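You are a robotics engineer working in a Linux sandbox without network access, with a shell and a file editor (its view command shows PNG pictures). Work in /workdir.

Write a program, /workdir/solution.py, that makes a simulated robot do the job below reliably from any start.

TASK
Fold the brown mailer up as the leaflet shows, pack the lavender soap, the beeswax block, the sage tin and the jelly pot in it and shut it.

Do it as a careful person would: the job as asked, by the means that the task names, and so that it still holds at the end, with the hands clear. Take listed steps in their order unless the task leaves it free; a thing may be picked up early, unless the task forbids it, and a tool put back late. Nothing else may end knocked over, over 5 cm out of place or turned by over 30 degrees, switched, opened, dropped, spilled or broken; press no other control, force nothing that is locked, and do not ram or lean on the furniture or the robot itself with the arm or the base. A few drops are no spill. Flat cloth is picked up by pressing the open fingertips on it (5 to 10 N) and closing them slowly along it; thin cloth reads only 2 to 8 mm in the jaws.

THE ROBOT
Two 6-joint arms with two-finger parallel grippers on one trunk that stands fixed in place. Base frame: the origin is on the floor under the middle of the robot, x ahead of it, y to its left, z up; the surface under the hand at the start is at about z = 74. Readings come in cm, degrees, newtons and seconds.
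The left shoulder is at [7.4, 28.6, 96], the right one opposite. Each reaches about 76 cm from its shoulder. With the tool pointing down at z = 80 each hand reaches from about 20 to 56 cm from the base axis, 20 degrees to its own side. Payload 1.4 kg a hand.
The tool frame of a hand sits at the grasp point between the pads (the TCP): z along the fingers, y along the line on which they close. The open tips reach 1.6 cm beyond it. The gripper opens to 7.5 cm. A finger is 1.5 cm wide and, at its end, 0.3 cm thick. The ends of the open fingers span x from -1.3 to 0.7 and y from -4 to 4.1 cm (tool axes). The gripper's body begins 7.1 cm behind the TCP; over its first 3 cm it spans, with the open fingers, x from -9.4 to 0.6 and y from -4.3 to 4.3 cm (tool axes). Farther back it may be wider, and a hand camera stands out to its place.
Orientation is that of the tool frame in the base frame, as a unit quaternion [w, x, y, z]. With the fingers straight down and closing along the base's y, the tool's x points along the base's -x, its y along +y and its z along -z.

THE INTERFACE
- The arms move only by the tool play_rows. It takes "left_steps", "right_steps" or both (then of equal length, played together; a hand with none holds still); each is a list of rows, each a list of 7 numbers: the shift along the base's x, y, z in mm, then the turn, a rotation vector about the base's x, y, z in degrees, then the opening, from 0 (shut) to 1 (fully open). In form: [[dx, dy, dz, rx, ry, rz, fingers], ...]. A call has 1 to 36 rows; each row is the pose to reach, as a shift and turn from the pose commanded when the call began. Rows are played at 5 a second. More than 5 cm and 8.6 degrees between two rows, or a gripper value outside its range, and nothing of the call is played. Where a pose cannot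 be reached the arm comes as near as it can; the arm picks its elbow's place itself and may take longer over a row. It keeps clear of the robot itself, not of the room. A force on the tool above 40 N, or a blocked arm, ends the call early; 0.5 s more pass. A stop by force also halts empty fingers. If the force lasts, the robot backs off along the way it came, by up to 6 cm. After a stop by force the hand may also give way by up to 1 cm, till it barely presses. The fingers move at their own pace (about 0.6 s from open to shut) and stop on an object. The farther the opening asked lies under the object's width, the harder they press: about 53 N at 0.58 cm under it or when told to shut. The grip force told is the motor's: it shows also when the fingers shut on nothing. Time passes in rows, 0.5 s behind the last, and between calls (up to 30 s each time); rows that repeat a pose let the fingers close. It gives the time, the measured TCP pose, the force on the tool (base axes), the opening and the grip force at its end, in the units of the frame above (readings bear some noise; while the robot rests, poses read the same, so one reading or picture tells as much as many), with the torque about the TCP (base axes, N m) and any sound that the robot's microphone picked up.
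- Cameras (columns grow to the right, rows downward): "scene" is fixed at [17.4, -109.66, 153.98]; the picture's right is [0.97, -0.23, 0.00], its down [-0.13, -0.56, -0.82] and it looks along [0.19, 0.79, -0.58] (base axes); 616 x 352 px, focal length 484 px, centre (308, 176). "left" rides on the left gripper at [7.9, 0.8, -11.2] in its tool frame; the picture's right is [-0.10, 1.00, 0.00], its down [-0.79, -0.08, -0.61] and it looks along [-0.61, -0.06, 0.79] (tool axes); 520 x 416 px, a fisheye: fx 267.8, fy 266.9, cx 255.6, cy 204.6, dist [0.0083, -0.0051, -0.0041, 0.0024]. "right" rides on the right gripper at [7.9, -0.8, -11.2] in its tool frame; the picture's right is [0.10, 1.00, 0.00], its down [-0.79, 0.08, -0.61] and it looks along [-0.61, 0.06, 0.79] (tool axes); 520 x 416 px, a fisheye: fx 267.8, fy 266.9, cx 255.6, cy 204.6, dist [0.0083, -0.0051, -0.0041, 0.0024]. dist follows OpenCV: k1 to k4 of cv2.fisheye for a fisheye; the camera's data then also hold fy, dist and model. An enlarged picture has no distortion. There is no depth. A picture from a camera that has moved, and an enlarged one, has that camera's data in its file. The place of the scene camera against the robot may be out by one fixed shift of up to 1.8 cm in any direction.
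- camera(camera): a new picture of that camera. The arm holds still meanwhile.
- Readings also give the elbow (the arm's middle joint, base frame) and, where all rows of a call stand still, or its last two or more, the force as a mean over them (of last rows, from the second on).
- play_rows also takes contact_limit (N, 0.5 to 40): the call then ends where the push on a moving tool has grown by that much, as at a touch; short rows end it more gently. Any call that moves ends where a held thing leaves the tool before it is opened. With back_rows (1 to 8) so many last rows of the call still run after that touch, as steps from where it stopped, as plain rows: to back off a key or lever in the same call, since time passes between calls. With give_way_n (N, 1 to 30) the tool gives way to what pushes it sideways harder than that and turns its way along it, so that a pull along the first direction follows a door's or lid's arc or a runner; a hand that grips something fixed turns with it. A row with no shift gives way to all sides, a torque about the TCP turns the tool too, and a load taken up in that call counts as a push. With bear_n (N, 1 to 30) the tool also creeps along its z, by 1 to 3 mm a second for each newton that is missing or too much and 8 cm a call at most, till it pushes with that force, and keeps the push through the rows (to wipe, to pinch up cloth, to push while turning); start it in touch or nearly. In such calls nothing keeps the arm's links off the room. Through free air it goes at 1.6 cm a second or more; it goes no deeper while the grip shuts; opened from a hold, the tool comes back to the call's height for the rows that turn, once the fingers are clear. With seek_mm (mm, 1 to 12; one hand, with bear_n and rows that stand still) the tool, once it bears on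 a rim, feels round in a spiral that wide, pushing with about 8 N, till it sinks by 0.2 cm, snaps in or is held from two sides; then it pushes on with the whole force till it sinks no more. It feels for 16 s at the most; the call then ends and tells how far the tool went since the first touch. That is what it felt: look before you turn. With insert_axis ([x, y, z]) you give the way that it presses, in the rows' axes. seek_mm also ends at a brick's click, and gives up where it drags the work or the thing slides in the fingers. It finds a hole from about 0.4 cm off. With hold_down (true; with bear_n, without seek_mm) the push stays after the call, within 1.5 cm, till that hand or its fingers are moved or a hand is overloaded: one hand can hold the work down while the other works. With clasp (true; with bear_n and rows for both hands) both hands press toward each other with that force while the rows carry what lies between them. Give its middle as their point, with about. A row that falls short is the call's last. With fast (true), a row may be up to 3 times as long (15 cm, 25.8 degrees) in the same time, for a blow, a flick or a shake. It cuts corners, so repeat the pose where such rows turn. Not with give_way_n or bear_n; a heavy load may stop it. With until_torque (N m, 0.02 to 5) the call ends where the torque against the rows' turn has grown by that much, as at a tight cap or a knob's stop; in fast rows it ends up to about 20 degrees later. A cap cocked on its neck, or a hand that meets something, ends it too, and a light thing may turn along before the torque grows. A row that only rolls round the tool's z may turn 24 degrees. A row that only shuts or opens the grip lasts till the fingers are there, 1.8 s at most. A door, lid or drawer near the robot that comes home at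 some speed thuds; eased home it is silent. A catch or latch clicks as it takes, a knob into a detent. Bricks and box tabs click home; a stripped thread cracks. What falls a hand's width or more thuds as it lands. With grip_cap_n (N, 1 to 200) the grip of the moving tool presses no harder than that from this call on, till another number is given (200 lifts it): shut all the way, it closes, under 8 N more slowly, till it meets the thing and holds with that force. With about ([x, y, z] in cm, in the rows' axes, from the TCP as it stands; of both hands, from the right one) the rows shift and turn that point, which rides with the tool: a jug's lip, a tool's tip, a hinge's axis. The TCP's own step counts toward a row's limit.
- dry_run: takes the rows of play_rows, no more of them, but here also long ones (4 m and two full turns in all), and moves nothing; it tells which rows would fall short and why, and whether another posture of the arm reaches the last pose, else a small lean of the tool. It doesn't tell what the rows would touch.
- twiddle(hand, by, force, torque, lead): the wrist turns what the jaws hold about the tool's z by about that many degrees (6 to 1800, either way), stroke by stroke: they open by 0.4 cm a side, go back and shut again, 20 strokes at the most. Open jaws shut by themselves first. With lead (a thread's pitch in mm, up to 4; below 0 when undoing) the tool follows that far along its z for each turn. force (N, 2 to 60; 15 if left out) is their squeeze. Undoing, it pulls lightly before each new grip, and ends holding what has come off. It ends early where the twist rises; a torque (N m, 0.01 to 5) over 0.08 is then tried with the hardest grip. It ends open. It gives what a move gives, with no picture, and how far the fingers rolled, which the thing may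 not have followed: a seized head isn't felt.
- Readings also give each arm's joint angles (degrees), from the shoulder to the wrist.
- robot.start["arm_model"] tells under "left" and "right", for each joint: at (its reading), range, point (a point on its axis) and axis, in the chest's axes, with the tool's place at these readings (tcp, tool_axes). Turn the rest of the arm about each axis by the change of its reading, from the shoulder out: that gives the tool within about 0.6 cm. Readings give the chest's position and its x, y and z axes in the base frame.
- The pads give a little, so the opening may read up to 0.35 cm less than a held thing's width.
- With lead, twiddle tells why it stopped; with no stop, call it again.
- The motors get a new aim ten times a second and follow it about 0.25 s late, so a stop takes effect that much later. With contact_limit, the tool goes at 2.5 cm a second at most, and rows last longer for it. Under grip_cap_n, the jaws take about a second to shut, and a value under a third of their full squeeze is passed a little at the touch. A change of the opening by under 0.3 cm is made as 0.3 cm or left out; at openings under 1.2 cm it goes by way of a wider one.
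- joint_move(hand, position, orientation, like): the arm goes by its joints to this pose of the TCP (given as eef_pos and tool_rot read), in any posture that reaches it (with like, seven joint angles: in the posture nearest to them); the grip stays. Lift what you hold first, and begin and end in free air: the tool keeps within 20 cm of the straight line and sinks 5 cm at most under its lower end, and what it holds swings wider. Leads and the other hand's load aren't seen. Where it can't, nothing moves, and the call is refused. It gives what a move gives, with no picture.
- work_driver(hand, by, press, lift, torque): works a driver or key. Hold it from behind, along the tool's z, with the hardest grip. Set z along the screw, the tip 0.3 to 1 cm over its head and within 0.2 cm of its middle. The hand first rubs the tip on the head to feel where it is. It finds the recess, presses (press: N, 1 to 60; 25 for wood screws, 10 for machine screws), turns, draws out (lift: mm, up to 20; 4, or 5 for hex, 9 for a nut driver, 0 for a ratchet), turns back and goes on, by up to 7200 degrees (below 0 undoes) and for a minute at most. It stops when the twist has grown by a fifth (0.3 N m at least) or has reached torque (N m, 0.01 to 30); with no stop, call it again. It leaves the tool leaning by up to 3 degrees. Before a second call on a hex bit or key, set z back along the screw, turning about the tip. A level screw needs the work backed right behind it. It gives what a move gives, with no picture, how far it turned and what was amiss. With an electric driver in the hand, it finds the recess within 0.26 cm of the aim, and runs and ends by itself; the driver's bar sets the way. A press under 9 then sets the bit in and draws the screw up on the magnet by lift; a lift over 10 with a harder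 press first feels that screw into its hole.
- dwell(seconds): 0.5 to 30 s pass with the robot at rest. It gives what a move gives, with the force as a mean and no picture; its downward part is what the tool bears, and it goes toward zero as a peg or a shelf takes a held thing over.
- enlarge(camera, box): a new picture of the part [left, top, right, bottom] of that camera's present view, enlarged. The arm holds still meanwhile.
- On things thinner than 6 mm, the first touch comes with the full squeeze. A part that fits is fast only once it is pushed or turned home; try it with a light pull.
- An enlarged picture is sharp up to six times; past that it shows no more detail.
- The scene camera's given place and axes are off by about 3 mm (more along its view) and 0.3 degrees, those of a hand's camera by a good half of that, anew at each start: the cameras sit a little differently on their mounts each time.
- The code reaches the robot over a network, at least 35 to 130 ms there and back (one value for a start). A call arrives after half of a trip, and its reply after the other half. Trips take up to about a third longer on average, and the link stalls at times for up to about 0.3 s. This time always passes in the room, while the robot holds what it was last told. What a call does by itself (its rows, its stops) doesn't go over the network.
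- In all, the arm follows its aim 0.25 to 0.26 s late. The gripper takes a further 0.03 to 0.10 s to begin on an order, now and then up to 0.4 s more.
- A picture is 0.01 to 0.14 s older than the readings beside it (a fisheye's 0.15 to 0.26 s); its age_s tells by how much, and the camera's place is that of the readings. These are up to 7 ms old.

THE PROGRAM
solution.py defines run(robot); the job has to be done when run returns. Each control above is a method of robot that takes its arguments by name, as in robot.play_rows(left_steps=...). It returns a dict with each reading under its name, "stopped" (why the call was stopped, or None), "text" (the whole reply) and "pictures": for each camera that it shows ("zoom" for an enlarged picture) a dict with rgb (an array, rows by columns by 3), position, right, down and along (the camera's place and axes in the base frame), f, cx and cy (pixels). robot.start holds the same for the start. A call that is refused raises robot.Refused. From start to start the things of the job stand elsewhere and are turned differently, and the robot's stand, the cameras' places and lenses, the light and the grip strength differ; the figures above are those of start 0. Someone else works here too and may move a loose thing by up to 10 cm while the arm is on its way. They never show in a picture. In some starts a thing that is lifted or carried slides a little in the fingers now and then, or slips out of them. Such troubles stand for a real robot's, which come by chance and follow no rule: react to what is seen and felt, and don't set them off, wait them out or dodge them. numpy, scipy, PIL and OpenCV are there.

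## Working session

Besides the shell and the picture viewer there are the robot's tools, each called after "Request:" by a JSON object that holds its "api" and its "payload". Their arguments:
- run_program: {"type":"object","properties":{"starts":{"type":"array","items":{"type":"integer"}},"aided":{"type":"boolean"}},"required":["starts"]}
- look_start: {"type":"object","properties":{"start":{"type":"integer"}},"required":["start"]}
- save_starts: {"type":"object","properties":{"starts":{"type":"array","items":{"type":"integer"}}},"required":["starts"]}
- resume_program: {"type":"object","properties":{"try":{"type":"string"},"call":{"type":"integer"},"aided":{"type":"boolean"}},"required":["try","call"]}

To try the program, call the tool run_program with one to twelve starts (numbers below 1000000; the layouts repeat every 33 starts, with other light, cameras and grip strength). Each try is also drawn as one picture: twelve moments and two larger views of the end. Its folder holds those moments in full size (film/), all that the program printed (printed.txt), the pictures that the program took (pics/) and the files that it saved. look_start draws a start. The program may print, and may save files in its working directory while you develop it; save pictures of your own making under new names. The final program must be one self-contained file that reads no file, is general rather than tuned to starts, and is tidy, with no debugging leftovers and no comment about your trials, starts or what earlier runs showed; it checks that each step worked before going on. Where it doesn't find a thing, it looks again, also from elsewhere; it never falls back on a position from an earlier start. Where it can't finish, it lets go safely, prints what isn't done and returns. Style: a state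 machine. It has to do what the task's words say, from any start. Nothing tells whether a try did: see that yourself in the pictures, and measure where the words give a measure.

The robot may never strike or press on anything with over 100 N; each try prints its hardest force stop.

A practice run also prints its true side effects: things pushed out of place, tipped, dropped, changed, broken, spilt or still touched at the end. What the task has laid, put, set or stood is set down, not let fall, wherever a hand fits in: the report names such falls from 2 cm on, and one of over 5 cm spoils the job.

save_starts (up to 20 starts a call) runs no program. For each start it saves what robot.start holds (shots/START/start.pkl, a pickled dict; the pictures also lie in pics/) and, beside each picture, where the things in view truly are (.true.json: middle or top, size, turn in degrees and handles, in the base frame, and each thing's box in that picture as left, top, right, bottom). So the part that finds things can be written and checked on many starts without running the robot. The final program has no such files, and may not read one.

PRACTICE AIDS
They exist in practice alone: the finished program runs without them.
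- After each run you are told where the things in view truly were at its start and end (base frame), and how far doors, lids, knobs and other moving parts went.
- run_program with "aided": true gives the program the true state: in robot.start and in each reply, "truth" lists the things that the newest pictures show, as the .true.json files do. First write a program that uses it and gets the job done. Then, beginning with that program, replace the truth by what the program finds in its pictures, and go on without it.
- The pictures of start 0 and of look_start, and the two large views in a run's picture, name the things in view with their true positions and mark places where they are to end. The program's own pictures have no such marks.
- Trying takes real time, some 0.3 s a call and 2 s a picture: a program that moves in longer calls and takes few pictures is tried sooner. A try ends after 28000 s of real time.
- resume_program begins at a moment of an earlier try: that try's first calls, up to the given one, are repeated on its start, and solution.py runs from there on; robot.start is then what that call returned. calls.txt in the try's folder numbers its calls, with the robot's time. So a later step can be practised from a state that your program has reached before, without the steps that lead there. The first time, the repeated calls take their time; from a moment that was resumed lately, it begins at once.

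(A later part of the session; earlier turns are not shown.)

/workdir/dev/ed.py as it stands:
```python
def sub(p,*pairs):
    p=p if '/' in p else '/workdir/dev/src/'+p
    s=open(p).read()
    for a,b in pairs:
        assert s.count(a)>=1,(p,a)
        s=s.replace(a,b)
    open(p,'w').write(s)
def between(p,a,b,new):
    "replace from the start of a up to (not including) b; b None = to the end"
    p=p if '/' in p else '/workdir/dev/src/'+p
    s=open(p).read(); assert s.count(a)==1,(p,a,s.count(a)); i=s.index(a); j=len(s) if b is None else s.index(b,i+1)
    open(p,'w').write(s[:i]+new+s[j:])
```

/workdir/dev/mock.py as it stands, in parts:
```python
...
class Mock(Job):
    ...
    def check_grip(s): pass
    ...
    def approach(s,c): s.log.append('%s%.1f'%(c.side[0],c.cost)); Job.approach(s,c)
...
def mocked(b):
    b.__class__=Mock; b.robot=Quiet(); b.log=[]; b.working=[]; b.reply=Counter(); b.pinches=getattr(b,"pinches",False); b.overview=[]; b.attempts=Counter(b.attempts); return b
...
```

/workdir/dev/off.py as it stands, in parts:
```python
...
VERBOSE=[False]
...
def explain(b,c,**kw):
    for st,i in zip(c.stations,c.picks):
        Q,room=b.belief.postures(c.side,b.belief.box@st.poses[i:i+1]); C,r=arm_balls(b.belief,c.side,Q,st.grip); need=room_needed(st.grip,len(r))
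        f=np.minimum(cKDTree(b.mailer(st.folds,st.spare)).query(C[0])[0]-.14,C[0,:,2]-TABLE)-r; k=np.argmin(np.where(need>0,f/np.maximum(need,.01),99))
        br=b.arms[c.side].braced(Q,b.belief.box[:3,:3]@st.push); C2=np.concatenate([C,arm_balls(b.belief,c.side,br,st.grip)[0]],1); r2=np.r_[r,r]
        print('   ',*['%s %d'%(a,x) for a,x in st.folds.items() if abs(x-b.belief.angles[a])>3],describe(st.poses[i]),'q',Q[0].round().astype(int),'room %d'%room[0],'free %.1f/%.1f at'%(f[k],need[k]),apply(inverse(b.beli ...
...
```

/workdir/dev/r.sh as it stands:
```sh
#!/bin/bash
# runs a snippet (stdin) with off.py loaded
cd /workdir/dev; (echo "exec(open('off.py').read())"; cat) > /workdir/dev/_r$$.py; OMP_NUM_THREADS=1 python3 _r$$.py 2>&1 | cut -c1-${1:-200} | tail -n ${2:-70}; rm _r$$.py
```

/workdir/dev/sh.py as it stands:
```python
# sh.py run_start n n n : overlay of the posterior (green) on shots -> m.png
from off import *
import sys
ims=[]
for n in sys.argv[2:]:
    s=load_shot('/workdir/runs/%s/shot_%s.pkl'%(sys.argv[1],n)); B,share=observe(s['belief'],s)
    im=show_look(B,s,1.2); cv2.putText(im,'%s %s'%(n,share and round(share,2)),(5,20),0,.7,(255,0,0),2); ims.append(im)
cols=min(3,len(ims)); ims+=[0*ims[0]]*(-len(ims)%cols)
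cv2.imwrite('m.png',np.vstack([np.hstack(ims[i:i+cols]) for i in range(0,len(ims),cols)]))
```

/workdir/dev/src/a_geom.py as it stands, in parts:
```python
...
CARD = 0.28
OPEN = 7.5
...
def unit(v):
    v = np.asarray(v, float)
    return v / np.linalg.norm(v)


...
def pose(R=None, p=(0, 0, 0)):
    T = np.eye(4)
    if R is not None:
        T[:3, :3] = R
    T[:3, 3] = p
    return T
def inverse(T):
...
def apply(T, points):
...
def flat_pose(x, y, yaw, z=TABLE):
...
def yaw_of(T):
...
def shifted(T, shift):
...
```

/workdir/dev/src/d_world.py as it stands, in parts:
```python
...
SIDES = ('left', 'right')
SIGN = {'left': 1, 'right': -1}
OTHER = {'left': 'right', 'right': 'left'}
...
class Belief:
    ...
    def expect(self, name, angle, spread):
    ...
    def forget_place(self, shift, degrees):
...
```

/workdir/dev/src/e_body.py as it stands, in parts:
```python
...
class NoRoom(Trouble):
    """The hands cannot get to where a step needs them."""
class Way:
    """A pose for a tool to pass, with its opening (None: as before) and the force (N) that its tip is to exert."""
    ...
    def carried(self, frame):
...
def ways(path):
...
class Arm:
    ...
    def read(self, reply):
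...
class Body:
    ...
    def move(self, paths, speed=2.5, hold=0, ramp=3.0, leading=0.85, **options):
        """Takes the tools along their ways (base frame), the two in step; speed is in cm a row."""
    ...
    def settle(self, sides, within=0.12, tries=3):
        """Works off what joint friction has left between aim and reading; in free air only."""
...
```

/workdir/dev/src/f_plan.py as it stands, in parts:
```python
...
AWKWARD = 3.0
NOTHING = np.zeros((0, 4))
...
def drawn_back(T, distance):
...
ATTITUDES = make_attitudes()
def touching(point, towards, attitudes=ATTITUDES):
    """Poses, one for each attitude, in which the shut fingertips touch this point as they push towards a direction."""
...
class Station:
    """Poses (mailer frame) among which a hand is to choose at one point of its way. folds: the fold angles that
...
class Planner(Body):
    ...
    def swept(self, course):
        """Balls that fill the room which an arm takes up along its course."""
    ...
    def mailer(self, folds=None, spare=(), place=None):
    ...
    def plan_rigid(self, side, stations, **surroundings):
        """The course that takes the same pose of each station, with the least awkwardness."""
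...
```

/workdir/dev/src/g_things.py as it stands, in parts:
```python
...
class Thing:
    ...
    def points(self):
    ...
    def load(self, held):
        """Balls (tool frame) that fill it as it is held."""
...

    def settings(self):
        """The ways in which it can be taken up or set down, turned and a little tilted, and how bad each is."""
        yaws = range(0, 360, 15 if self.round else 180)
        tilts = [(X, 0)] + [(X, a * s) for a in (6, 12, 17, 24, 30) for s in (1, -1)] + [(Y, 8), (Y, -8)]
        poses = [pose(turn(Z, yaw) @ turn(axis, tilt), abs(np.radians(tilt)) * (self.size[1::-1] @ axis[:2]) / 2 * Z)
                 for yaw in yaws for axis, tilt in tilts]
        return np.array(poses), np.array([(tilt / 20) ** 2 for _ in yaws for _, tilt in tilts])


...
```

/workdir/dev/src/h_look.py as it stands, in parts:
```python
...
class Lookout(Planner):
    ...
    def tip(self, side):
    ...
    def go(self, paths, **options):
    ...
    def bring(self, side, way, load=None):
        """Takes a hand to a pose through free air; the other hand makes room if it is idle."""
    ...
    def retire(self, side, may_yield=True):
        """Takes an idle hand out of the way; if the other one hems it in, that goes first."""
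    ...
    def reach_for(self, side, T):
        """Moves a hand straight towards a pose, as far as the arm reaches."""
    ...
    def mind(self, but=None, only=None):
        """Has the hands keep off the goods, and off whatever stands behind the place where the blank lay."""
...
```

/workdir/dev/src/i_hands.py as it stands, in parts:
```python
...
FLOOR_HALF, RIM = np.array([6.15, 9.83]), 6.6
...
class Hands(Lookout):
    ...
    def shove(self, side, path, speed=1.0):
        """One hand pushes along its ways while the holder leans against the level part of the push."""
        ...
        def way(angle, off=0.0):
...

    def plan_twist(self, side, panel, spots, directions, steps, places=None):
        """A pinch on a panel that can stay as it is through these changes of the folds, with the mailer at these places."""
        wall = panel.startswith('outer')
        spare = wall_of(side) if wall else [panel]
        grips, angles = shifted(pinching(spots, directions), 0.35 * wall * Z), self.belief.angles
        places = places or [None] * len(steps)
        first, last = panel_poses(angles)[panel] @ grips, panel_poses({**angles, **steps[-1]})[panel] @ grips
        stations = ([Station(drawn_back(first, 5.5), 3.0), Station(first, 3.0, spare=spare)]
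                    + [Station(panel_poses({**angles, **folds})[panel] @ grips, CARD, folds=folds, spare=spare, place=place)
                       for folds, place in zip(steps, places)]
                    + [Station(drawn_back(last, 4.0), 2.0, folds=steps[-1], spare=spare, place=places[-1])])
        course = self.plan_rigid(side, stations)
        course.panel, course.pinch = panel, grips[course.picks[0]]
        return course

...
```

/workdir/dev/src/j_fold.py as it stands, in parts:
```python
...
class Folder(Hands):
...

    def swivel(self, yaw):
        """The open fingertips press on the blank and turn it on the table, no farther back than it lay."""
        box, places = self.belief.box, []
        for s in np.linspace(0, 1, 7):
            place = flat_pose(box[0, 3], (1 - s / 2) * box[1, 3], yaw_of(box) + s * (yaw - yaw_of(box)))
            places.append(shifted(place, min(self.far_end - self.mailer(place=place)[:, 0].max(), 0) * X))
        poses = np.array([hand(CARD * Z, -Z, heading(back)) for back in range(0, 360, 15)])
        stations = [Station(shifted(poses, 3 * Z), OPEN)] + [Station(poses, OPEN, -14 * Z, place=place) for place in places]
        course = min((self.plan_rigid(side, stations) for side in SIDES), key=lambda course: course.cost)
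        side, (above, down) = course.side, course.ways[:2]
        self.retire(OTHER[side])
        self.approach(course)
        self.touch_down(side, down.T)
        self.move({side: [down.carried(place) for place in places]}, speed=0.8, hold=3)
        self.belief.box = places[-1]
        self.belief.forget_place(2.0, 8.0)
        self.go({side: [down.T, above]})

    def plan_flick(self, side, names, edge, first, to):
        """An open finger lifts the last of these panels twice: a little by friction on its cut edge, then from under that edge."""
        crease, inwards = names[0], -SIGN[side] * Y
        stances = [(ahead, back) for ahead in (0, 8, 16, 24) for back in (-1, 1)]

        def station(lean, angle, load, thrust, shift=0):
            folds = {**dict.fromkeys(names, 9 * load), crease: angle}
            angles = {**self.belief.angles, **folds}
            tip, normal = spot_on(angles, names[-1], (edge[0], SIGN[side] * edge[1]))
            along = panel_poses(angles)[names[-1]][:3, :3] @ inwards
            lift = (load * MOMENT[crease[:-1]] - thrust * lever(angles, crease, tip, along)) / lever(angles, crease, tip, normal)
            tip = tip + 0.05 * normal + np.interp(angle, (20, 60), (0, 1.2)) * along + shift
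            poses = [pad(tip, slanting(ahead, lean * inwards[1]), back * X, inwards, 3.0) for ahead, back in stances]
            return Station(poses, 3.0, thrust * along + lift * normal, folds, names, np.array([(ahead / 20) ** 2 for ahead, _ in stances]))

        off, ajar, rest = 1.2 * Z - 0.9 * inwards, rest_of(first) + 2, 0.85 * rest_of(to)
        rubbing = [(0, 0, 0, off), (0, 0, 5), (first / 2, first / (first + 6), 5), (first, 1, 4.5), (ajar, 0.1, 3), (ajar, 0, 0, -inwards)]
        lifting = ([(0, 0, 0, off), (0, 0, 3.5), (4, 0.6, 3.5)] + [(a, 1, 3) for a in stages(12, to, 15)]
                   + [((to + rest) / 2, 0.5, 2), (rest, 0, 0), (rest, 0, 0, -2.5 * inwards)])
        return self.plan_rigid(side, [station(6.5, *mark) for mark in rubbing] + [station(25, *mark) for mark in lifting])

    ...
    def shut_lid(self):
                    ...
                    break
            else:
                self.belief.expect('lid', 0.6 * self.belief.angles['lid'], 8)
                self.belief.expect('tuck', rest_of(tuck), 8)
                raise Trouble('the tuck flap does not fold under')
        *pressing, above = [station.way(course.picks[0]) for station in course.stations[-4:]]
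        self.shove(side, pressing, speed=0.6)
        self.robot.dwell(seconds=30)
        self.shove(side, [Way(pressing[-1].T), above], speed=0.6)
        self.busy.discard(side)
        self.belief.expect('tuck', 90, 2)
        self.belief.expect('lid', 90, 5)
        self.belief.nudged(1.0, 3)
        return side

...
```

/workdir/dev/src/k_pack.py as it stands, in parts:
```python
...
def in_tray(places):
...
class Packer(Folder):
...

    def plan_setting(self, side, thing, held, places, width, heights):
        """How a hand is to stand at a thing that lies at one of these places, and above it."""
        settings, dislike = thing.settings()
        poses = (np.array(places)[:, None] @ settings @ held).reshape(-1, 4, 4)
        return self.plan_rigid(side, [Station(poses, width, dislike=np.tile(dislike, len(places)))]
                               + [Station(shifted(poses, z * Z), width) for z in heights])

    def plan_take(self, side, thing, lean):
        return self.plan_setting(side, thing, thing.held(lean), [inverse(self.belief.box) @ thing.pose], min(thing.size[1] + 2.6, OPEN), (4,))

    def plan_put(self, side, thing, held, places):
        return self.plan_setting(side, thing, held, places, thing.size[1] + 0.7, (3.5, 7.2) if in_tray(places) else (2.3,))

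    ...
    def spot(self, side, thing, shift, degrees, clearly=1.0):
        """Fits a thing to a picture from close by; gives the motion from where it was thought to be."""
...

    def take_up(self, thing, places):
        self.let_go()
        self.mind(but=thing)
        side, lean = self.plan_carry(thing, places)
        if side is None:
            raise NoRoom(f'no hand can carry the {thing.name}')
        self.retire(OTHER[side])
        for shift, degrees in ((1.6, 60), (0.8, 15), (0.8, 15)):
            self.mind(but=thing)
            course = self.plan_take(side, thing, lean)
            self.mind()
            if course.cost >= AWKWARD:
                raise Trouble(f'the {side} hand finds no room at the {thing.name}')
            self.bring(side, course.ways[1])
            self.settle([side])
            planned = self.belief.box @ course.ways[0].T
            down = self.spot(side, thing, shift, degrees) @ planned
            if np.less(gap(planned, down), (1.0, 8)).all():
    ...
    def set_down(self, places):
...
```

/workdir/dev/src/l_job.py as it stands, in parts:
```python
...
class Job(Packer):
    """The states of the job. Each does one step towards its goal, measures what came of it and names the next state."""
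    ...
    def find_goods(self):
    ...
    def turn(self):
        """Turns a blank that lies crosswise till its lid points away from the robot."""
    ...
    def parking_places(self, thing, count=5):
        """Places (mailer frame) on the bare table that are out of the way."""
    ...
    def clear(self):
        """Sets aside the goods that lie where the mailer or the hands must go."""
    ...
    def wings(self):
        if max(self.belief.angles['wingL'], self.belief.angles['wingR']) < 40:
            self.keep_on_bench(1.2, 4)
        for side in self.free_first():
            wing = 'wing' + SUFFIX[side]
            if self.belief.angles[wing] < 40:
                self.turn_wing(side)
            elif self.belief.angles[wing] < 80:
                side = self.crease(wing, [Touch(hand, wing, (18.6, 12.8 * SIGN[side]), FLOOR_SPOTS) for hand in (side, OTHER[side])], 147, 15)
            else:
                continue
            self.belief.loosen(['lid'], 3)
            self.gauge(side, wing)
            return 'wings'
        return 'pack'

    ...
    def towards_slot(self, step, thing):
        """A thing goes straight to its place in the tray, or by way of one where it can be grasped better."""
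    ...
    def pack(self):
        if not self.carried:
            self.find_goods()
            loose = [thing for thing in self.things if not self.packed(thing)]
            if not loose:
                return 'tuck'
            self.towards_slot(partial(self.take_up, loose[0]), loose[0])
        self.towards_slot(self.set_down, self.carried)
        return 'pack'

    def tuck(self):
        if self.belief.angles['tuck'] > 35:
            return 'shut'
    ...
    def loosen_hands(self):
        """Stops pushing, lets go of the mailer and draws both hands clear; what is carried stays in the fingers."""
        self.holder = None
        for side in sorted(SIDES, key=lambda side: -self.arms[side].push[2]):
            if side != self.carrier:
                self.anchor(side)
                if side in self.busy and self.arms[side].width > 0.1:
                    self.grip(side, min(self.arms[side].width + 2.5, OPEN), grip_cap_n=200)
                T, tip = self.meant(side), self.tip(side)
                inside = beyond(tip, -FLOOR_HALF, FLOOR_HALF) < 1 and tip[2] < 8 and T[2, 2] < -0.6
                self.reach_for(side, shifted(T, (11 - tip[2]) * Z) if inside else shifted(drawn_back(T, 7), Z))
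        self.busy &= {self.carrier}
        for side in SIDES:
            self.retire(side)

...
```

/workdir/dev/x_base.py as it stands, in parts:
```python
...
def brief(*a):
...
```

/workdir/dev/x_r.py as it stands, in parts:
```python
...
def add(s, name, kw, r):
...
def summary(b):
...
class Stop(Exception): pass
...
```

View /workdir/runs/099_start58/pics/000_scene.png

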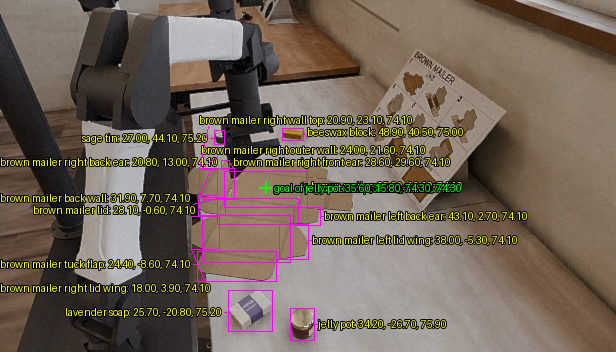

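```bash
cd /workdir/dev; sed -n 1,150p src/f_plan.py; python3 sh.py 098_start58 5 8 11 13 15 17
```

```text
# ---------------------------------------------------------------- keeping clear of things

PLATE_FRONT, PLATE_TOP = 15.0, 90.5
BLADE = ((1.2, -0.5, 0.4), (0.0, -1.5, 0.55), (-1.5, -2.8, 1.0), (-3.0, -4.0, 1.5), (-4.4, -5.4, 2.1), (-5.6, -8.2, 2.3))


def hand_balls(width):
    """Balls (x, y, z, radius; tool frame) that fill the hand, the fingers first."""
    fingers = [(x, s * min(width / 2 + t / 2, 4.3 - t / 2), z, max(t / 2, 0.3))
               for z, far, t in BLADE for s in (1, -1)
               for x in np.linspace(0.65 - max(t / 2, 0.3), far, 2 + int(-far / 1.8))]
    body = [(x, y, -7.55, 1.25) for x in (-8.3, -5.7, -3.1, -0.5) for y in (-3.2, -1.1, 1.1, 3.2)]
    wrist = [(-4.45, 0, z, 3.2) for z in (-11.0, -14.5, -18.0)]
    camera = [(7.9, 0, -11.2, 2.2), (4.5, 0, -11.3, 1.0), (2.5, 0, -11.3, 1.0), (0, 0, -11.3, 1.5)]
    return np.array(fingers + body + wrist + camera), len(fingers)


def arm_balls(belief, side, Q, width, load=None):
    """Centres (postures, balls, 3) and radii of the balls that fill hand and forearm."""
    joints, foot, tip = belief.errors(side)
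    R, p, points, axes = belief.chains[side].forward_many(np.atleast_2d(Q) + joints)
    balls, _ = hand_balls(width)
    if load is not None:
        balls = np.vstack([balls, load])
    s = np.linspace(0, 1, 6)[None, :, None]
    centres = np.concatenate([np.einsum('nij,mj->nmi', R, balls[:, :3] + tip) + p[:, None],
                              points[:, 2:3] * (1 - s) + points[:, 3:4] * s,
                              points[:, 4:5] + np.array([0.0, 3.8])[:, None] * axes[:, 4:5]], axis=1) + foot
    return centres, np.r_[balls[:, 3], 6.5, 6.5, 6.0, 5.2, 4.4, 4.4, 3.8, 4.3]


def room_needed(width, count):
    """Room (cm) that each of an arm's balls should keep from the things; none for the fingertips."""
    balls, _ = hand_balls(width)
    away = np.hypot(balls[:, 0], TIP - balls[:, 2])
    return np.r_[np.where(away < 2.0, 0.0, np.minimum(0.13 * away, 1.3)), np.full(count - len(balls), 1.5)]


def penalty(ratio):
    """Small where there is more room than needed (ratio 1), steep where there is none."""
    return np.exp(np.minimum(3 * (0.5 - ratio), 8))


def make_panel_points(step=0.7):
    grid = np.stack(np.meshgrid(np.arange(-13, 31, step), np.arange(-24, 24, step)), -1).reshape(-1, 2)
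    points = {}
    for i, name in enumerate(NAMES):
        inner = grid[inside_outline(PANELS[name][3], grid)]
        points[name] = np.vstack([np.c_[inner, np.full(len(inner), CARD / 2)], EDGE_PLACE[EDGE_PANEL == i]])
    return points


PANEL_POINTS = make_panel_points()


def mailer_points(box, angles, names=NAMES):
    poses = panel_poses(angles)
    return np.vstack([apply(box @ poses[name], PANEL_POINTS[name]) for name in names])


def tree_of(points):
    return cKDTree(points, leafsize=32, balanced_tree=False, compact_nodes=False)


def room_to(tree, centres, radii, enough=4.0):
    """Per posture and ball, the room to a tree's nearest point, up to what is enough."""
    room, bounds = np.zeros(centres.shape[:2]), np.ceil(radii + enough)
    for bound in np.unique(bounds):
        room[:, bounds == bound] = tree.query(centres[:, bounds == bound], distance_upper_bound=bound)[0]
    return np.minimum(room - radii, enough)


def room_to_plate(centres, radii):
    beyond = np.maximum(centres[..., [0, 2]] - (PLATE_FRONT, PLATE_TOP), 0)
    return (np.linalg.norm(beyond, axis=-1) - radii).min(axis=-1)


def room_between(centres, radii, others):
    """Per posture, the room between its balls and other balls (x, y, z, radius)."""
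    room, k = np.full(len(centres), 8.0), radii > 0.5
    for radius in np.unique(others[:, 3]):
        room = np.minimum(room, room_to(tree_of(others[others[:, 3] == radius, :3]), centres[:, k], radii[k] + radius, 8.0).min(axis=1))
    return room


class Route:
    """Finds a way in joint space that keeps one arm off the table, the robot and a cloud of points."""

    def __init__(self, belief, side, width, cloud, other, load=None):
        self.belief, self.side, self.width, self.load = belief, side, width, load
        self.tree, self.other = tree_of(cloud), other
        self.range = belief.chains[side].range + (6, -6)
        self.random = np.random.default_rng(0)

    def room(self, Q):
        """Per posture: room (cm) to the things, the table, the robot's plate and the other arm."""
        centres, radii = arm_balls(self.belief, self.side, Q, self.width, self.load)
        things = room_to(self.tree, centres, radii, 3.2).min(axis=1)
        table = (centres[..., 2] - radii).min(axis=1) - TABLE
        return np.c_[things, table, room_to_plate(centres, radii), room_between(centres, radii, self.other)]

    def free(self, a, b):
        count = 2 + int(np.abs(b - a) @ (0.9, 0.9, 0.8, 0.5, 0.4, 0.25) / 1.2)
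        Q = a + np.linspace(0, 1, count)[:, None] * (b - a)
        need = np.tile((self.berth, 2.0, 1.0, 3.5), (count, 1))
        for end, room in self.ends:
            away = np.abs(Q - end) @ (0.7, 0.7, 0.6, 0.4, 0.3, 0.15)
            need = np.minimum(need, room - 0.25 + self.flare * np.maximum(away[:, None] - 3, 0))
        return (self.room(Q[::4]) >= need[::4]).all() and (self.room(Q) >= need).all()

    def find(self, start, goal):
        """Postures from start to goal, with a wide berth if that can be had; the room that is asked for flares out from that at the ends."""
        self.ends = list(zip((start, goal), self.room(np.array([start, goal]))))
        for self.berth, self.flare, attempts in ((3.1, 0.25, 120), (2.2, 0.12, 700)):
            path = self.search(start, goal, attempts)
            if path:
                return path
        return None

    def exits(self, end):
        """Short paths from a posture: none, and those on which the tool rises or draws back."""
        T, paths = self.belief.tool(self.side, end), [[end]]
        for way in (Z, -T[:3, 2], unit(Z - 0.4 * X)):
            path = [end]
            for distance in (3, 6, 10):
                q = self.belief.joints_for(self.side, shifted(T, distance * way), path[-1])
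                if not self.free(path[-1], q):
                    break
                path = path + [q]
                paths.append(path)
        return paths

    def search(self, start, goal, attempts):
        if self.free(start, goal):
            return [start, goal]
        trees = [self.exits(start), self.exits(goal)]
        for attempt in range(attempts):
            mine, theirs = trees[attempt % 2], trees[1 - attempt % 2]
            spread = np.array([14, 14, 16, 18, 18, 20]) * min(0.4 + attempt / 60, 2.0)
            aim = start + self.random.random() * (goal - start) + spread * self.random.normal(size=6)
            aim = np.clip(aim, *self.range.T)
            branch = min(mine, key=lambda path: np.abs(path[-1] - aim).sum())
            reach = np.abs(aim - branch[-1]).max()
            aim = branch[-1] + (aim - branch[-1]) * min(1.0, self.random.uniform(4, 40) / reach)
            if not self.free(branch[-1], aim):
                continue
            mine.append(branch + [aim])
            for path in sorted(theirs, key=lambda path: np.abs(path[-1] - aim).sum())[:2]:
```

View /workdir/dev/m.png

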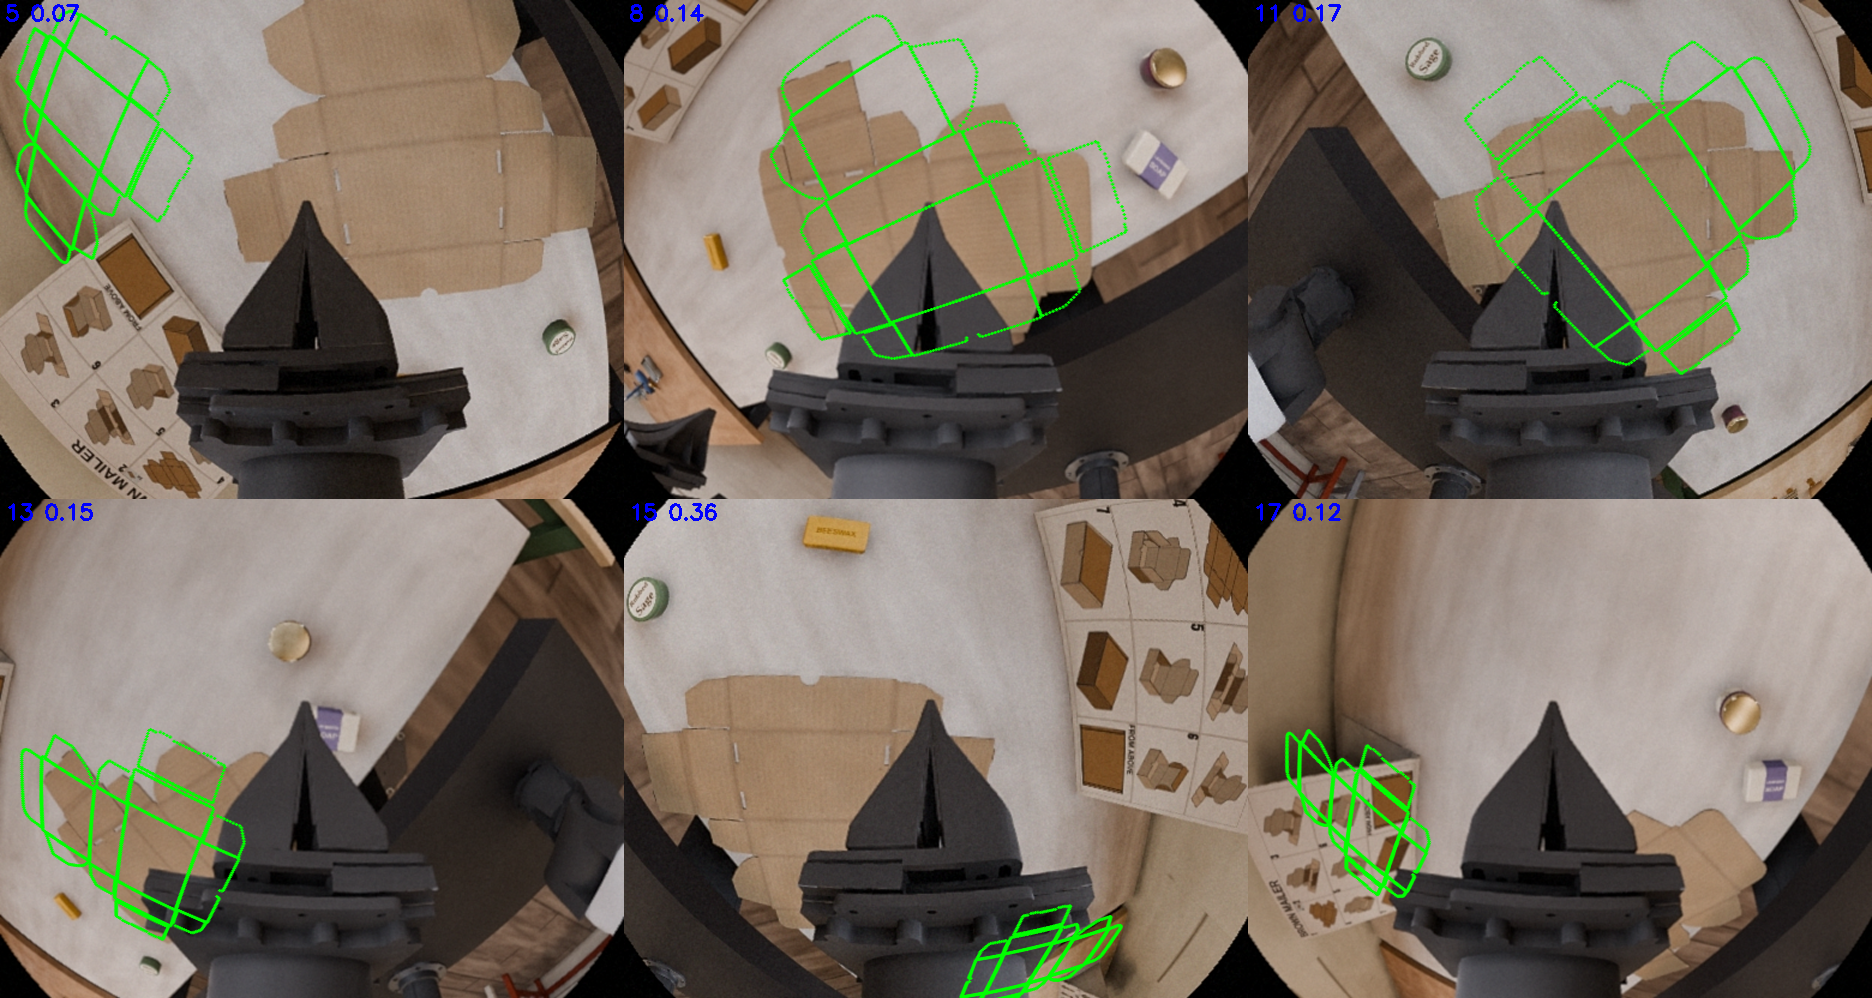

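```bash
cd /workdir/dev
python3 - <<'E'
from ed import sub
import re
s=open('src/j_fold.py').read()
a=s.index('    def swivel(self, yaw):'); b=s.index('    def plan_flick(')
s=s[:a]+'''    def swivel(self, yaw):
        """One hand on the lid and one on the floor turn the blank on the table, no farther back than it lay."""
        box, places, paths, others = self.belief.box, [], {}, NOTHING
        for s in np.linspace(0, 1, 7):
            place = flat_pose(box[0, 3], (1 - s ** 3 / 2) * box[1, 3], yaw_of(box) + s * (yaw - yaw_of(box)))
            places.append(shifted(place, min(self.far_end - self.mailer(place=place)[:, 0].max(), 0) * X))
        for side, u in zip(sorted(SIDES, key=lambda side: -SIGN[side] * yaw), (21, -3)):
            course = self.plan_drag(side, [apply(inverse(box) @ place, (u, 0, CARD)) for place in places], others=others)
            self.approach(course)
            self.busy.add(side)
            paths[side], others = course.ways[1:], self.swept(course)
        self.go(paths, speed=0.8)
        self.busy.clear()
        self.belief.box = places[-1]
        self.belief.forget_place(2.0, 8.0)

'''+s[b:]
open('src/j_fold.py','w').write(s)
sub('i_hands.py',('''    def plan_twist(self, side, panel,''','''    def plan_drag(self, side, track, **surroundings):
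        """Shut fingertips press on something and slide it over the table along these points."""
        poses = [touching(point, -Z) for point in track]
        pulls = [0 * Z] + [3 * (b - a) / max(np.linalg.norm(b - a), 1) for a, b in zip(track, track[1:])]
        stations = [Station(drawn_back(poses[0], 6), dislike=3 * (1 + ATTITUDES[:, 2, 2])), Station(poses[0])]
        stations += [Station(at, push=pull - 8 * Z) for at, pull in zip(poses, pulls)]
        return self.plan_rigid(side, stations + [Station(poses[-1]), Station(shifted(poses[-1], 4 * Z))], **surroundings)

    def plan_twist(self, side, panel,'''))
sub('k_pack.py',('''    def plan_setting(self, side, thing, held, places, width, heights):''','''    def plan_setting(self, side, thing, held, places, width, heights, tilt):'''),
('thing.settings()','thing.settings(tilt)'),
('min(thing.size[1] + 2.6, OPEN), (4,))','min(thing.size[1] + 2.6, OPEN), (4,), 12)'),
('(3.5, 7.2) if in_tray(places) else (2.3,))','(3.5, 7.2) if in_tray(places) else (2.3,), 30)'),
('''    def take_up(self, thing, places):''','''    def draw_near(self, thing):
        """Slides a thing that cannot be grasped where it lies towards the middle of a hand's reach."""
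        self.mind(but=thing)
        side, top = max(SIDES, key=lambda side: SIGN[side] * thing.pose[1, 3]), apply(thing.pose, thing.size[2] * Z)
        track = top + np.outer((0, 2, 9), unit((42, 34 * SIGN[side], top[2]) - top))
        course = self.plan_drag(side, apply(inverse(self.belief.box), track))
        self.mind()
        if course.cost >= AWKWARD:
            raise NoRoom(f'no hand gets at the {thing.name}')
        self.bring(side, course.ways[0])
        self.settle([side])
        frame = self.spot(side, thing, 1.6, 60) @ self.belief.box
        self.move({side: [way.carried(frame) for way in course.ways[1:]]}, speed=0.7)
        thing.pose = None

    def take_up(self, thing, places):'''))
sub('g_things.py',('''    def settings(self):
        """The ways in which it can be taken up or set down, turned and a little tilted, and how bad each is."""''','''    def settings(self, most):
        """The ways in which it can be taken up or set down, turned and tilted by so many degrees at most, and how bad each is."""'''),
('for a in (6, 12, 17, 24, 30) for s in (1, -1)]','for a in (6, 12, 17, 24, 30) if a <= most for s in (1, -1)]'))
sub('l_job.py',('''            self.towards_slot(partial(self.take_up, loose[0]), loose[0])
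''','''            try:
                self.towards_slot(partial(self.take_up, loose[0]), loose[0])
            except NoRoom:
                self.draw_near(loose[0])
                return 'pack'
'''),
('for hand in (side, OTHER[side])], 147, 15)','for hand in (side, OTHER[side])], 142, 15)'),
('if side in self.busy and self.arms[side].width > 0.1:','if self.arms[side].width > 0.1 and (side in self.busy or not self.arms[side].grip):'))
sub('j_fold.py',('''        self.shove(side, [Way(pressing[-1].T), above], speed=0.6)
        self.busy.discard(side)
        self.belief.expect('tuck', 90, 2)
        self.belief.expect('lid', 90, 5)
''','''        home = self.tip(side)[2] < RIM + 0.8
        self.shove(side, [Way(pressing[-1].T), above], speed=0.6)
        self.reach_for(side, shifted(above.T, 9 * Z))
        self.busy.discard(side)
        self.belief.expect('tuck', *((90, 2) if home else (80, 15)))
        self.belief.expect('lid', *((90, 5) if home else (55, 20)))
'''))
E
sed -n 1,200p x_r.py; cat mock.py
```

```text
import traceback
SHORT = lambda k: k.replace('frontear', 'fe').replace('backear', 'be').replace('outer', 'o').replace('inner', 'i').replace('wing', 'w').replace('top', 't')
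TRUE, TOLD = {}, {}
_add = Log.add
def add(s, name, kw, r):
    _add(s, name, kw, r)
    for t in r.get('truth', []): TRUE[t['name']] = t
Log.add = add
def summary(b):
    m, a = truth_of({'truth': list(TRUE.values())}); out = []; B = b.belief
    if m:
        p = (*m['centre'][:2], wrap(m['yaw'] + 90), m['tilt'])
        if np.abs(np.subtract(p, TOLD.get('box', (0,) * 4)) * (1, 1, .3, .3)).max() > .8: TOLD['box'] = p; out.append('BOX %.1f %.1f %d' % p[:3] + (' t%d' % p[3]) * (p[3] > 1))
        e = np.r_[B.box[:2, 3] - p[:2], wrap(yaw_of(B.box) - p[2])]
        if np.abs(e * (1, 1, .4)).max() > 1.5: out.append('boxerr%s' % e)
    for k, v in B.angles.items():
        t = a.get(k, v)
        if abs(t - TOLD.get(k, 0)) > 4 or abs(t - v) > 5: TOLD[k] = t; out.append('%s %d' % (SHORT(k), round(t)) + ('(b%d)' % round(v)) * int(abs(t - v) > 3))
    for g in b.things:
        t = TRUE.get(g.name); k = g.name.split()[1]
        if t and g.pose is not None:
            e = np.r_[g.pose[:2, 3] - t['centre'][:2], 0 if g.round else wrap(yaw_of(g.pose) - t['yaw'], 180) / 10]; p = (*t['centre'], t['tilt'] / 10, *e)
            if np.abs(np.subtract(p, TOLD.setdefault(k, (*p[:4], 0, 0, 0)))).max() > 2:
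                TOLD[k] = p; c = apply(inverse(flat_pose(*m['centre'][:2], m['yaw'] + 90)), t['centre']) if m else np.zeros(3) + 99
                out.append('%s %s' % (k.upper(), 'in%s' % c if abs(c[:2]).max() < 10 else np.array(t['centre'])) + (' t%d' % t['tilt']) * (t['tilt'] > 2) + (' err%s' % e) * int(np.abs(e).max() > 1.5))
    return re.sub(r' +', ' ', ' '.join(out)).replace('[ ', '[').replace(' ]', ']')
DID = []; FAILS = []; DONE = []
def noted(name):
    f = getattr(Job, name)
    def w(self, *a, **k):
        c = self.clicks; DID.append(name + ''.join(':' + (x[0] if x in SIDES else SHORT(x)) for x in a[:1] if isinstance(x, str))); r = f(self, *a, **k)
        if self.clicks > c: DID[-1] += '=%d' % (self.clicks - c)
        return r
    setattr(Job, name, w)
for _n in 'flick pry bend haul scoop_front roll press_home turn_wing turn_tuck shut_lid reopen press_lid'.split(): noted(_n)
class Stop(Exception): pass
STOP = globals().get('STOP')
def staged(name):
    f = getattr(Job, name)
    def w(self):
        if name != 'recover':
            self.state = name; save_state(self, str(self.robot.n))
            if name == STOP: raise Stop()
        n = self.robot.n; DID.clear()
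        try: r = f(self)
        except Exception as e:
            brief('#%d %s' % (n, name), *DID, '!! #%d' % self.robot.n, type(e).__name__[:3], str(e)[:110], '@', '<'.join([x.name for x in traceback.extract_tb(e.__traceback__) if x.name != 'w'][:0:-1]), '|', summary(self))
            FAILS.append(self.state)
            if FAILS.count(self.state) >= (5 if self.state in ('clear', 'pack') else 3) and isinstance(e, Trouble): raise Stop()
            raise
        if self.robot.n > n: brief('#%d %s' % (n, name), *DID, '|', summary(self)); DONE.append(tuple(DID))
        if DID and DONE[-3 - ('flick' in DID[0]):].count(tuple(DID)) >= 3 + ('flick' in DID[0]) + 2 * (name == 'back_wall' and 'bend' in DID[0]): raise Stop()
        if DID and (DONE.count(tuple(DID)) == 8 or sum(d[0] == DID[0] for d in DONE if d and d[0][:4] == 'roll') == 3): raise Stop()
        return r
    setattr(Job, name, w)
for _n in list(TRIES) + ['recover']: staged(_n)
def run(robot):
    t = time.time()
    if 'STATE' in globals() and robot.start.get('time', 9) > 2:
        b = resume(robot, Job); first = b.state; b.survey = lambda: first
        for x in b.robot.last.get('truth', []): TRUE[x['name']] = x
        summary(b)
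    else: b = Job(Log(robot))
    try: b.work()
    except Stop: pass
    brief('END #%d cpu %.0f real %.0f' % (b.robot.n, time.process_time(), time.time() - t))
# runs the job on a perfect, blind robot: mock.py [layouts...]
from off import *
import sys,multiprocessing as mp,traceback
class Quiet:
    Refused=KeyError; n=0; last={'text':'','stopped':None}
    def dwell(s,**k): pass
class Mock(Job):
    def play(s,plans,**o):
        for side,plan in plans.items():
            a=s.arms[side]; a.aim,a.lead,a.push,a.grip=plan[-1]; a.q=a.aim.copy(); a.width=a.grip
            if a.grip<.9 and side in s.locked and abs(abs(s.tip(side)[1])-9.5)<.5 and s.tip(side)[2]<6: a.width=.9
        s.robot.n+=1
        return True
    def anchor(s,side): pass
    def shoot(s,side): return {'side':side}
    def digest(s,shot,least=0):
        for n,d in s.belief.doubts.items(): s.belief.reset(FOLDS.start+NAMES.index(n),min(d,1))
        return .8
    def felt(s,*a): pass
    def spot(s,*a): return np.eye(4)
    def check_grip(s): pass
    def fit_held(s,shot): pass
    def sight(s,shot): return None,np.eye(4)
    def roll(s,side): Job.roll(s,side); s.clicks+=2
    def gauge(s,side,name):
        if name in WALLS and s.belief.angles[name]>80: s.belief.expect(name,87,1)
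        Job.gauge(s,side,name)
    def hold(s,c,*a,**k): s.log.append('h%.1f'%c.cost); Job.hold(s,c,*a,**k)
    def approach(s,c): s.log.append('%s%.1f'%(c.side[0],c.cost)); Job.approach(s,c)
for _n in ('check_packed','check_place'): setattr(Mock,_n,lambda s,*a:True)
Mock.parking_places=lambda s,g,count=5:[inverse(s.belief.box)@flat_pose(x,42*np.sign(g.pose[1,3]-s.belief.box[1,3]),0) for x in ((36,) if g.round else (47,))]
def mocked(b):
    b.__class__=Mock; b.robot=Quiet(); b.log=[]; b.working=[]; b.reply=Counter(); b.pinches=getattr(b,"pinches",False); b.overview=[]; b.attempts=Counter(b.attempts); return b
def play_out(b,state,stop=None):
    out=[]
    for _ in range(70):
        if state in ('done',stop): break
        t=time.process_time(); b.log=[]
        try: new=getattr(b,state)()
        except Exception as e:
            out.append('%s %s !! %r %s'%(state,' '.join(b.log),e,'<'.join('%s:%d'%(x.name,x.lineno) for x in traceback.extract_tb(e.__traceback__)[:0:-1]))); break
        if b.log: out.append('%s %s (%ds)'%(state[:5],' '.join(b.log),time.process_time()-t))
        state=new
    return ' | '.join(out)
def one(a):
    run,tag=a.split(':'); b=mocked(load(run,tag)); return a+' '+play_out(b,b.state)
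if __name__=='__main__':
    for r in mp.Pool(2).imap(one,sys.argv[1:]): print(r)
```

```bash
cd /workdir/dev; python3 - <<'E'
from ed import sub
sub('k_pack.py',('''        frame = self.spot(side, thing, 1.6, 60) @ self.belief.box
''','''        frame = shifted(self.belief.box, apply(self.spot(side, thing, 1.6, 60), top) - top)
'''))
E
cat > x_d.py <<'E'
_clear = Job.clear
def clear(self):
    far = [g for g in self.things if g.pose is not None and g.pose[0, 3] > 64.5]
    if not far:
        if abs(yaw_of(self.belief.box)) < 99: return _clear(self)
    g = far[0]
    self.draw_near(g); self.find_goods(); brief('#%d drawn' % self.robot.n, summary(self))
    self.roles = {'pry': 'left'}
    self.take_up(g, self.parking_places(g)); self.set_down(self.parking_places(g)); brief('#%d parked' % self.robot.n, summary(self))
    raise Stop()
Job.clear = clear
E
python3 build.py x_t.py x_r.py x_d.py STOP=back_wall; ./r.sh <<'E'
import mock
b=mock.mocked(load('098_start58',17)); VERBOSE[0]=True
b.turn(); print(b.log)
b=mock.mocked(load('098_start85',647)); print(b.pack(), b.log)
b=mock.mocked(load('098_start85',733)); print(b.things[2].pose); print(b.pack(), b.log)
E
python3 mock.py 092_start52:61 | cut -c1-900
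```

```text
NO ATTRIBUTE flare
NO ATTRIBUTE berth
NO ATTRIBUTE scene
   plan plan_drag<swivel<turn r 0.1 0s (-10 0 c40) (-10 0 c40) [21.4 -0.2  6.3]
   plan plan_drag<swivel<turn l 3.6 1s (20 0 c-41) (20 0 c-41) [-4.4 -0.2  6.1]
Traceback (most recent call last):
  File "/workdir/dev/_r16298.py", line 4, in <module>
    b.turn(); print(b.log)
    ~~~~~~^^
  File "/workdir/dev/src/l_job.py", line 82, in turn
    self.swivel(np.sign(yaw) * max(abs(yaw) - 100, 22))
    ~~~~~~~~~~~^^^^^^^^^^^^^^^^^^^^^^^^^^^^^^^^^^^^^^^^
  File "/workdir/dev/src/j_fold.py", line 39, in swivel
    self.approach(course)
    ~~~~~~~~~~~~~^^^^^^^^
  File "/workdir/dev/mock.py", line 29, in approach
    def approach(s,c): s.log.append('%s%.1f'%(c.side[0],c.cost)); Job.approach(s,c)
                                                                  ~~~~~~~~~~~~^^^^^
  File "/workdir/dev/src/i_hands.py", line 89, in approach
    raise NoRoom(f'the {course.side} hand finds no room')
lib.NoRoom: the left hand finds no room
092_start52:61 back_ h0.2 r0.2 (1s) | back_ h0.1 r0.2 h0.3 (2s) | back_ h0.2 l0.9 (1s) | back_ h0.6 l0.4 (2s) | back_ h0.6 l0.3 (2s) | front l0.0 r0.3 (3s) | front r0.2 h0.3 l1.2 (4s) | ears h0.3 l0.4 (2s) | ears h0.3 l0.8 (1s) | ears h0.4 r0.3 (2s) | ears h0.4 r0.8 (1s) | side_ h0.4 r0.0 (1s) | side_ h0.2 r0.3 (2s) | side_ h0.2 r0.0 r0.1 (1s) | side_ h0.3 l0.4 (2s) | side_ h0.9 l0.0 l0.2 (1s) | wings h0.6 l0.1 (1s) | wings h0.6 l0.2 (3s) | wings h0.5 r0.1 (2s) | wings h1.4 r0.2 (4s) | pack  !! AttributeError("'NoneType' object has no attribute 'colours'") sightings:90<locate_goods:142<find_goods:28<pack:278
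```

```bash
cd /workdir/dev; python3 - <<'E'
from ed import sub
sub('j_fold.py',("(21, -3)):","(22, -1)):"),("(u, 0, CARD)) for place","(u, 4 * SIGN[side], CARD)) for place"))
s=open('mock.py').read()
s=s.replace("    def check_grip(s): pass\n","    def check_grip(s): pass\n    def draw_near(s,g):\n        P=g.pose; Job.draw_near(s,g); s.log.append('DRAW'); g.pose=shifted(P,8*unit((42,34*np.sign(P[1,3]),P[2,3])-P[:3,3]))\n")
open('mock.py','w').write(s)
E
python3 build.py x_t.py x_r.py x_d.py STOP=back_wall >/dev/null; ./r.sh <<'E'
import mock
b=mock.mocked(load('098_start58',17)); VERBOSE[0]=True
b.turn(); print(b.log)
VERBOSE[0]=False
for n in (647,733):
    b=mock.mocked(load('098_start85',n)); 
    f=b.plan_drag
    def g(*a,**k):
        c=f(*a,**k); explain(b,c); return c
    b.plan_drag=g
    print(b.things[2].pose[:3,3],b.pack(), b.log); print(b.pack(), b.log, b.things[2].pose[:3,3])
E
python3 mock.py 092_start52:61 | cut -c500-1200
```

```text
   plan plan_drag<swivel<turn r 0.2 0s (-17 -10 c19) (-17 -10 c19) [23.3 -3.3  6.1]
   plan plan_drag<swivel<turn l 0.1 1s (10 0 c-60) (10 0 c-60) [-1.6  3.8  6.3]
#3 swivel<turn r[13. 18.6 4.5] lag[0. 0. 0.] F[-3 -1 -1] w0.0 l[6.5 -4.5 4.4] lag[0. 0. 0.] F[-3 1 0] w0.0 | 
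['r0.2', 'l0.1']
    (20 0 c99) q [10 62 47 52 95 93] room 24 free 9.5/1.3 at [18.5 -7.8 19.7] plate 17.9  dis 0.2 cost 0.2
    (20 0 c99) q [ 9 74 36 50 95 93] room 16 free 8.2/1.3 at [ 24.1 -23.9   9.4] plate 16.2  dis 0.0 cost 0.2
    (20 0 c99) q [ 9 74 36 50 95 93] room 16 free 8.2/1.3 at [ 24.1 -23.9   9.4] plate 15.7  dis 0.0 cost 0.2
    (20 0 c99) q [ 8 66 51 43 95 92] room 26 free 8.2/1.3 at [ 22.5 -25.1   9.4] plate 16.9  dis 0.0 cost 0.0
    (20 0 c99) q [ 5 50 82 28 94 88] room 29 free 5.9/1.3 at [ 13.4 -13.2  14.1] plate 19.3  dis 0.0 cost 0.0
    (20 0 c99) q [ 5 50 82 28 94 88] room 29 free 5.9/1.3 at [ 13.4 -13.2  14.1] plate 19.8  dis 0.0 cost 0.0
    (20 0 c99) q [ 5 46 79 34 94 88] room 29 free 5.8/1.3 at [ 13.4 -13.2  18.1] plate 20.4  dis 0.0 cost 0.0
[ 66.4 -16.7  74. ] pack ['DRAW']
pack ['DRAW'] [40.7  4.6 74.3]
    (40 0 c97) q [ 13  60  62  18 101  93] room 24 free 8.7/1.5 at [ 13.5 -18.3  27.2] plate 18.1  dis 0.7 cost 0.7
    (40 0 c97) q [ 12  77  38  25 100  92] room 18 free 7.4/1.5 at [  7.7 -20.5  24.7] plate 15.5  dis 0.0 cost 0.1
    (40 0 c97) q [ 12  77  38  25 100  92] room 18 free 7.4/1.5 at [  7.7 -20.5  24.7] plate 14.9  dis 0.0 cost 0.1
    (40 0 c97) q [ 11  70  53  17 100  92] room 26 free 6.7/1.3 at [ 23.6 -17.4   8. ] plate 16.0  dis 0.0 cost 0.0
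    (40 0 c97) q [ 8 55 84  1 98 90] room 28 free 6.7/1.3 at [ 17.8 -21.3   8. ] plate 18.5  dis 0.0 cost 0.0
    (40 0 c97) q [ 8 55 84  1 98 90] room 28 free 6.7/1.3 at [ 17.8 -21.3   8. ] plate 19.1  dis 0.0 cost 0.0
    (40 0 c97) q [ 8 50 83  7 98 90] room 28 free 7.6/1.3 at [ 16.4 -10.   15.6] plate 19.8  dis 0.0 cost 0.0
[ 73.7 -13.7  74. ] pack ['DRAW']
    (20 0 c99) q [ 8 63 44 52 95 91] room 24 free 9.9/1.3 at [18.8 -9.1 19.7] plate 17.8  dis 0.2 cost 0.2
    (20 0 c99) q [ 8 76 32 52 95 91] room 12 free 8.2/1.3 at [ 24.4 -25.2   9.4] plate 16.0  dis 0.0 cost 0.3
    (20 0 c99) q [ 8 76 32 52 95 91] room 12 free 8.2/1.3 at [ 24.4 -25.2   9.4] plate 15.5  dis 0.0 cost 0.3
    (20 0 c99) q [ 7 67 49 43 95 90] room 27 free 8.2/1.3 at [ 22.7 -26.3   9.4] plate 16.7  dis 0.0 cost 0.0
    (20 0 c99) q [ 3 51 81 28 93 87] room 31 free 6.5/1.3 at [ 13.4 -14.2  14.1] plate 19.3  dis 0.0 cost 0.0
    (20 0 c99) q [ 3 51 81 28 93 87] room 31 free 6.5/1.3 at [ 13.4 -14.2  14.1] plate 19.7  dis 0.0 cost 0.0
    (20 0 c99) q [ 3 47 78 34 93 87] room 31 free 6.4/1.3 at [ 13.4 -14.2  18.1] plate 20.3  dis 0.0 cost 0.0
pack ['DRAW', 'DRAW'] [ 60.2 -22.3  74. ]
W (0s) | tuck h0.5 l0.3 (1s) | shut l0.0 r0.2 (1s)
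```

```bash
cd /workdir/dev; python3 - <<'E'
from ed import sub
sub('k_pack.py',('''        self.bring(side, course.ways[0])
        self.settle([side])
        frame''','''        self.retire(OTHER[side])
        self.bring(side, course.ways[0])
        self.settle([side])
        frame'''))
E
python3 build.py x_t.py x_r.py x_d.py STOP=back_wall
```

```text
NO ATTRIBUTE scene
NO ATTRIBUTE berth
NO ATTRIBUTE flare
```

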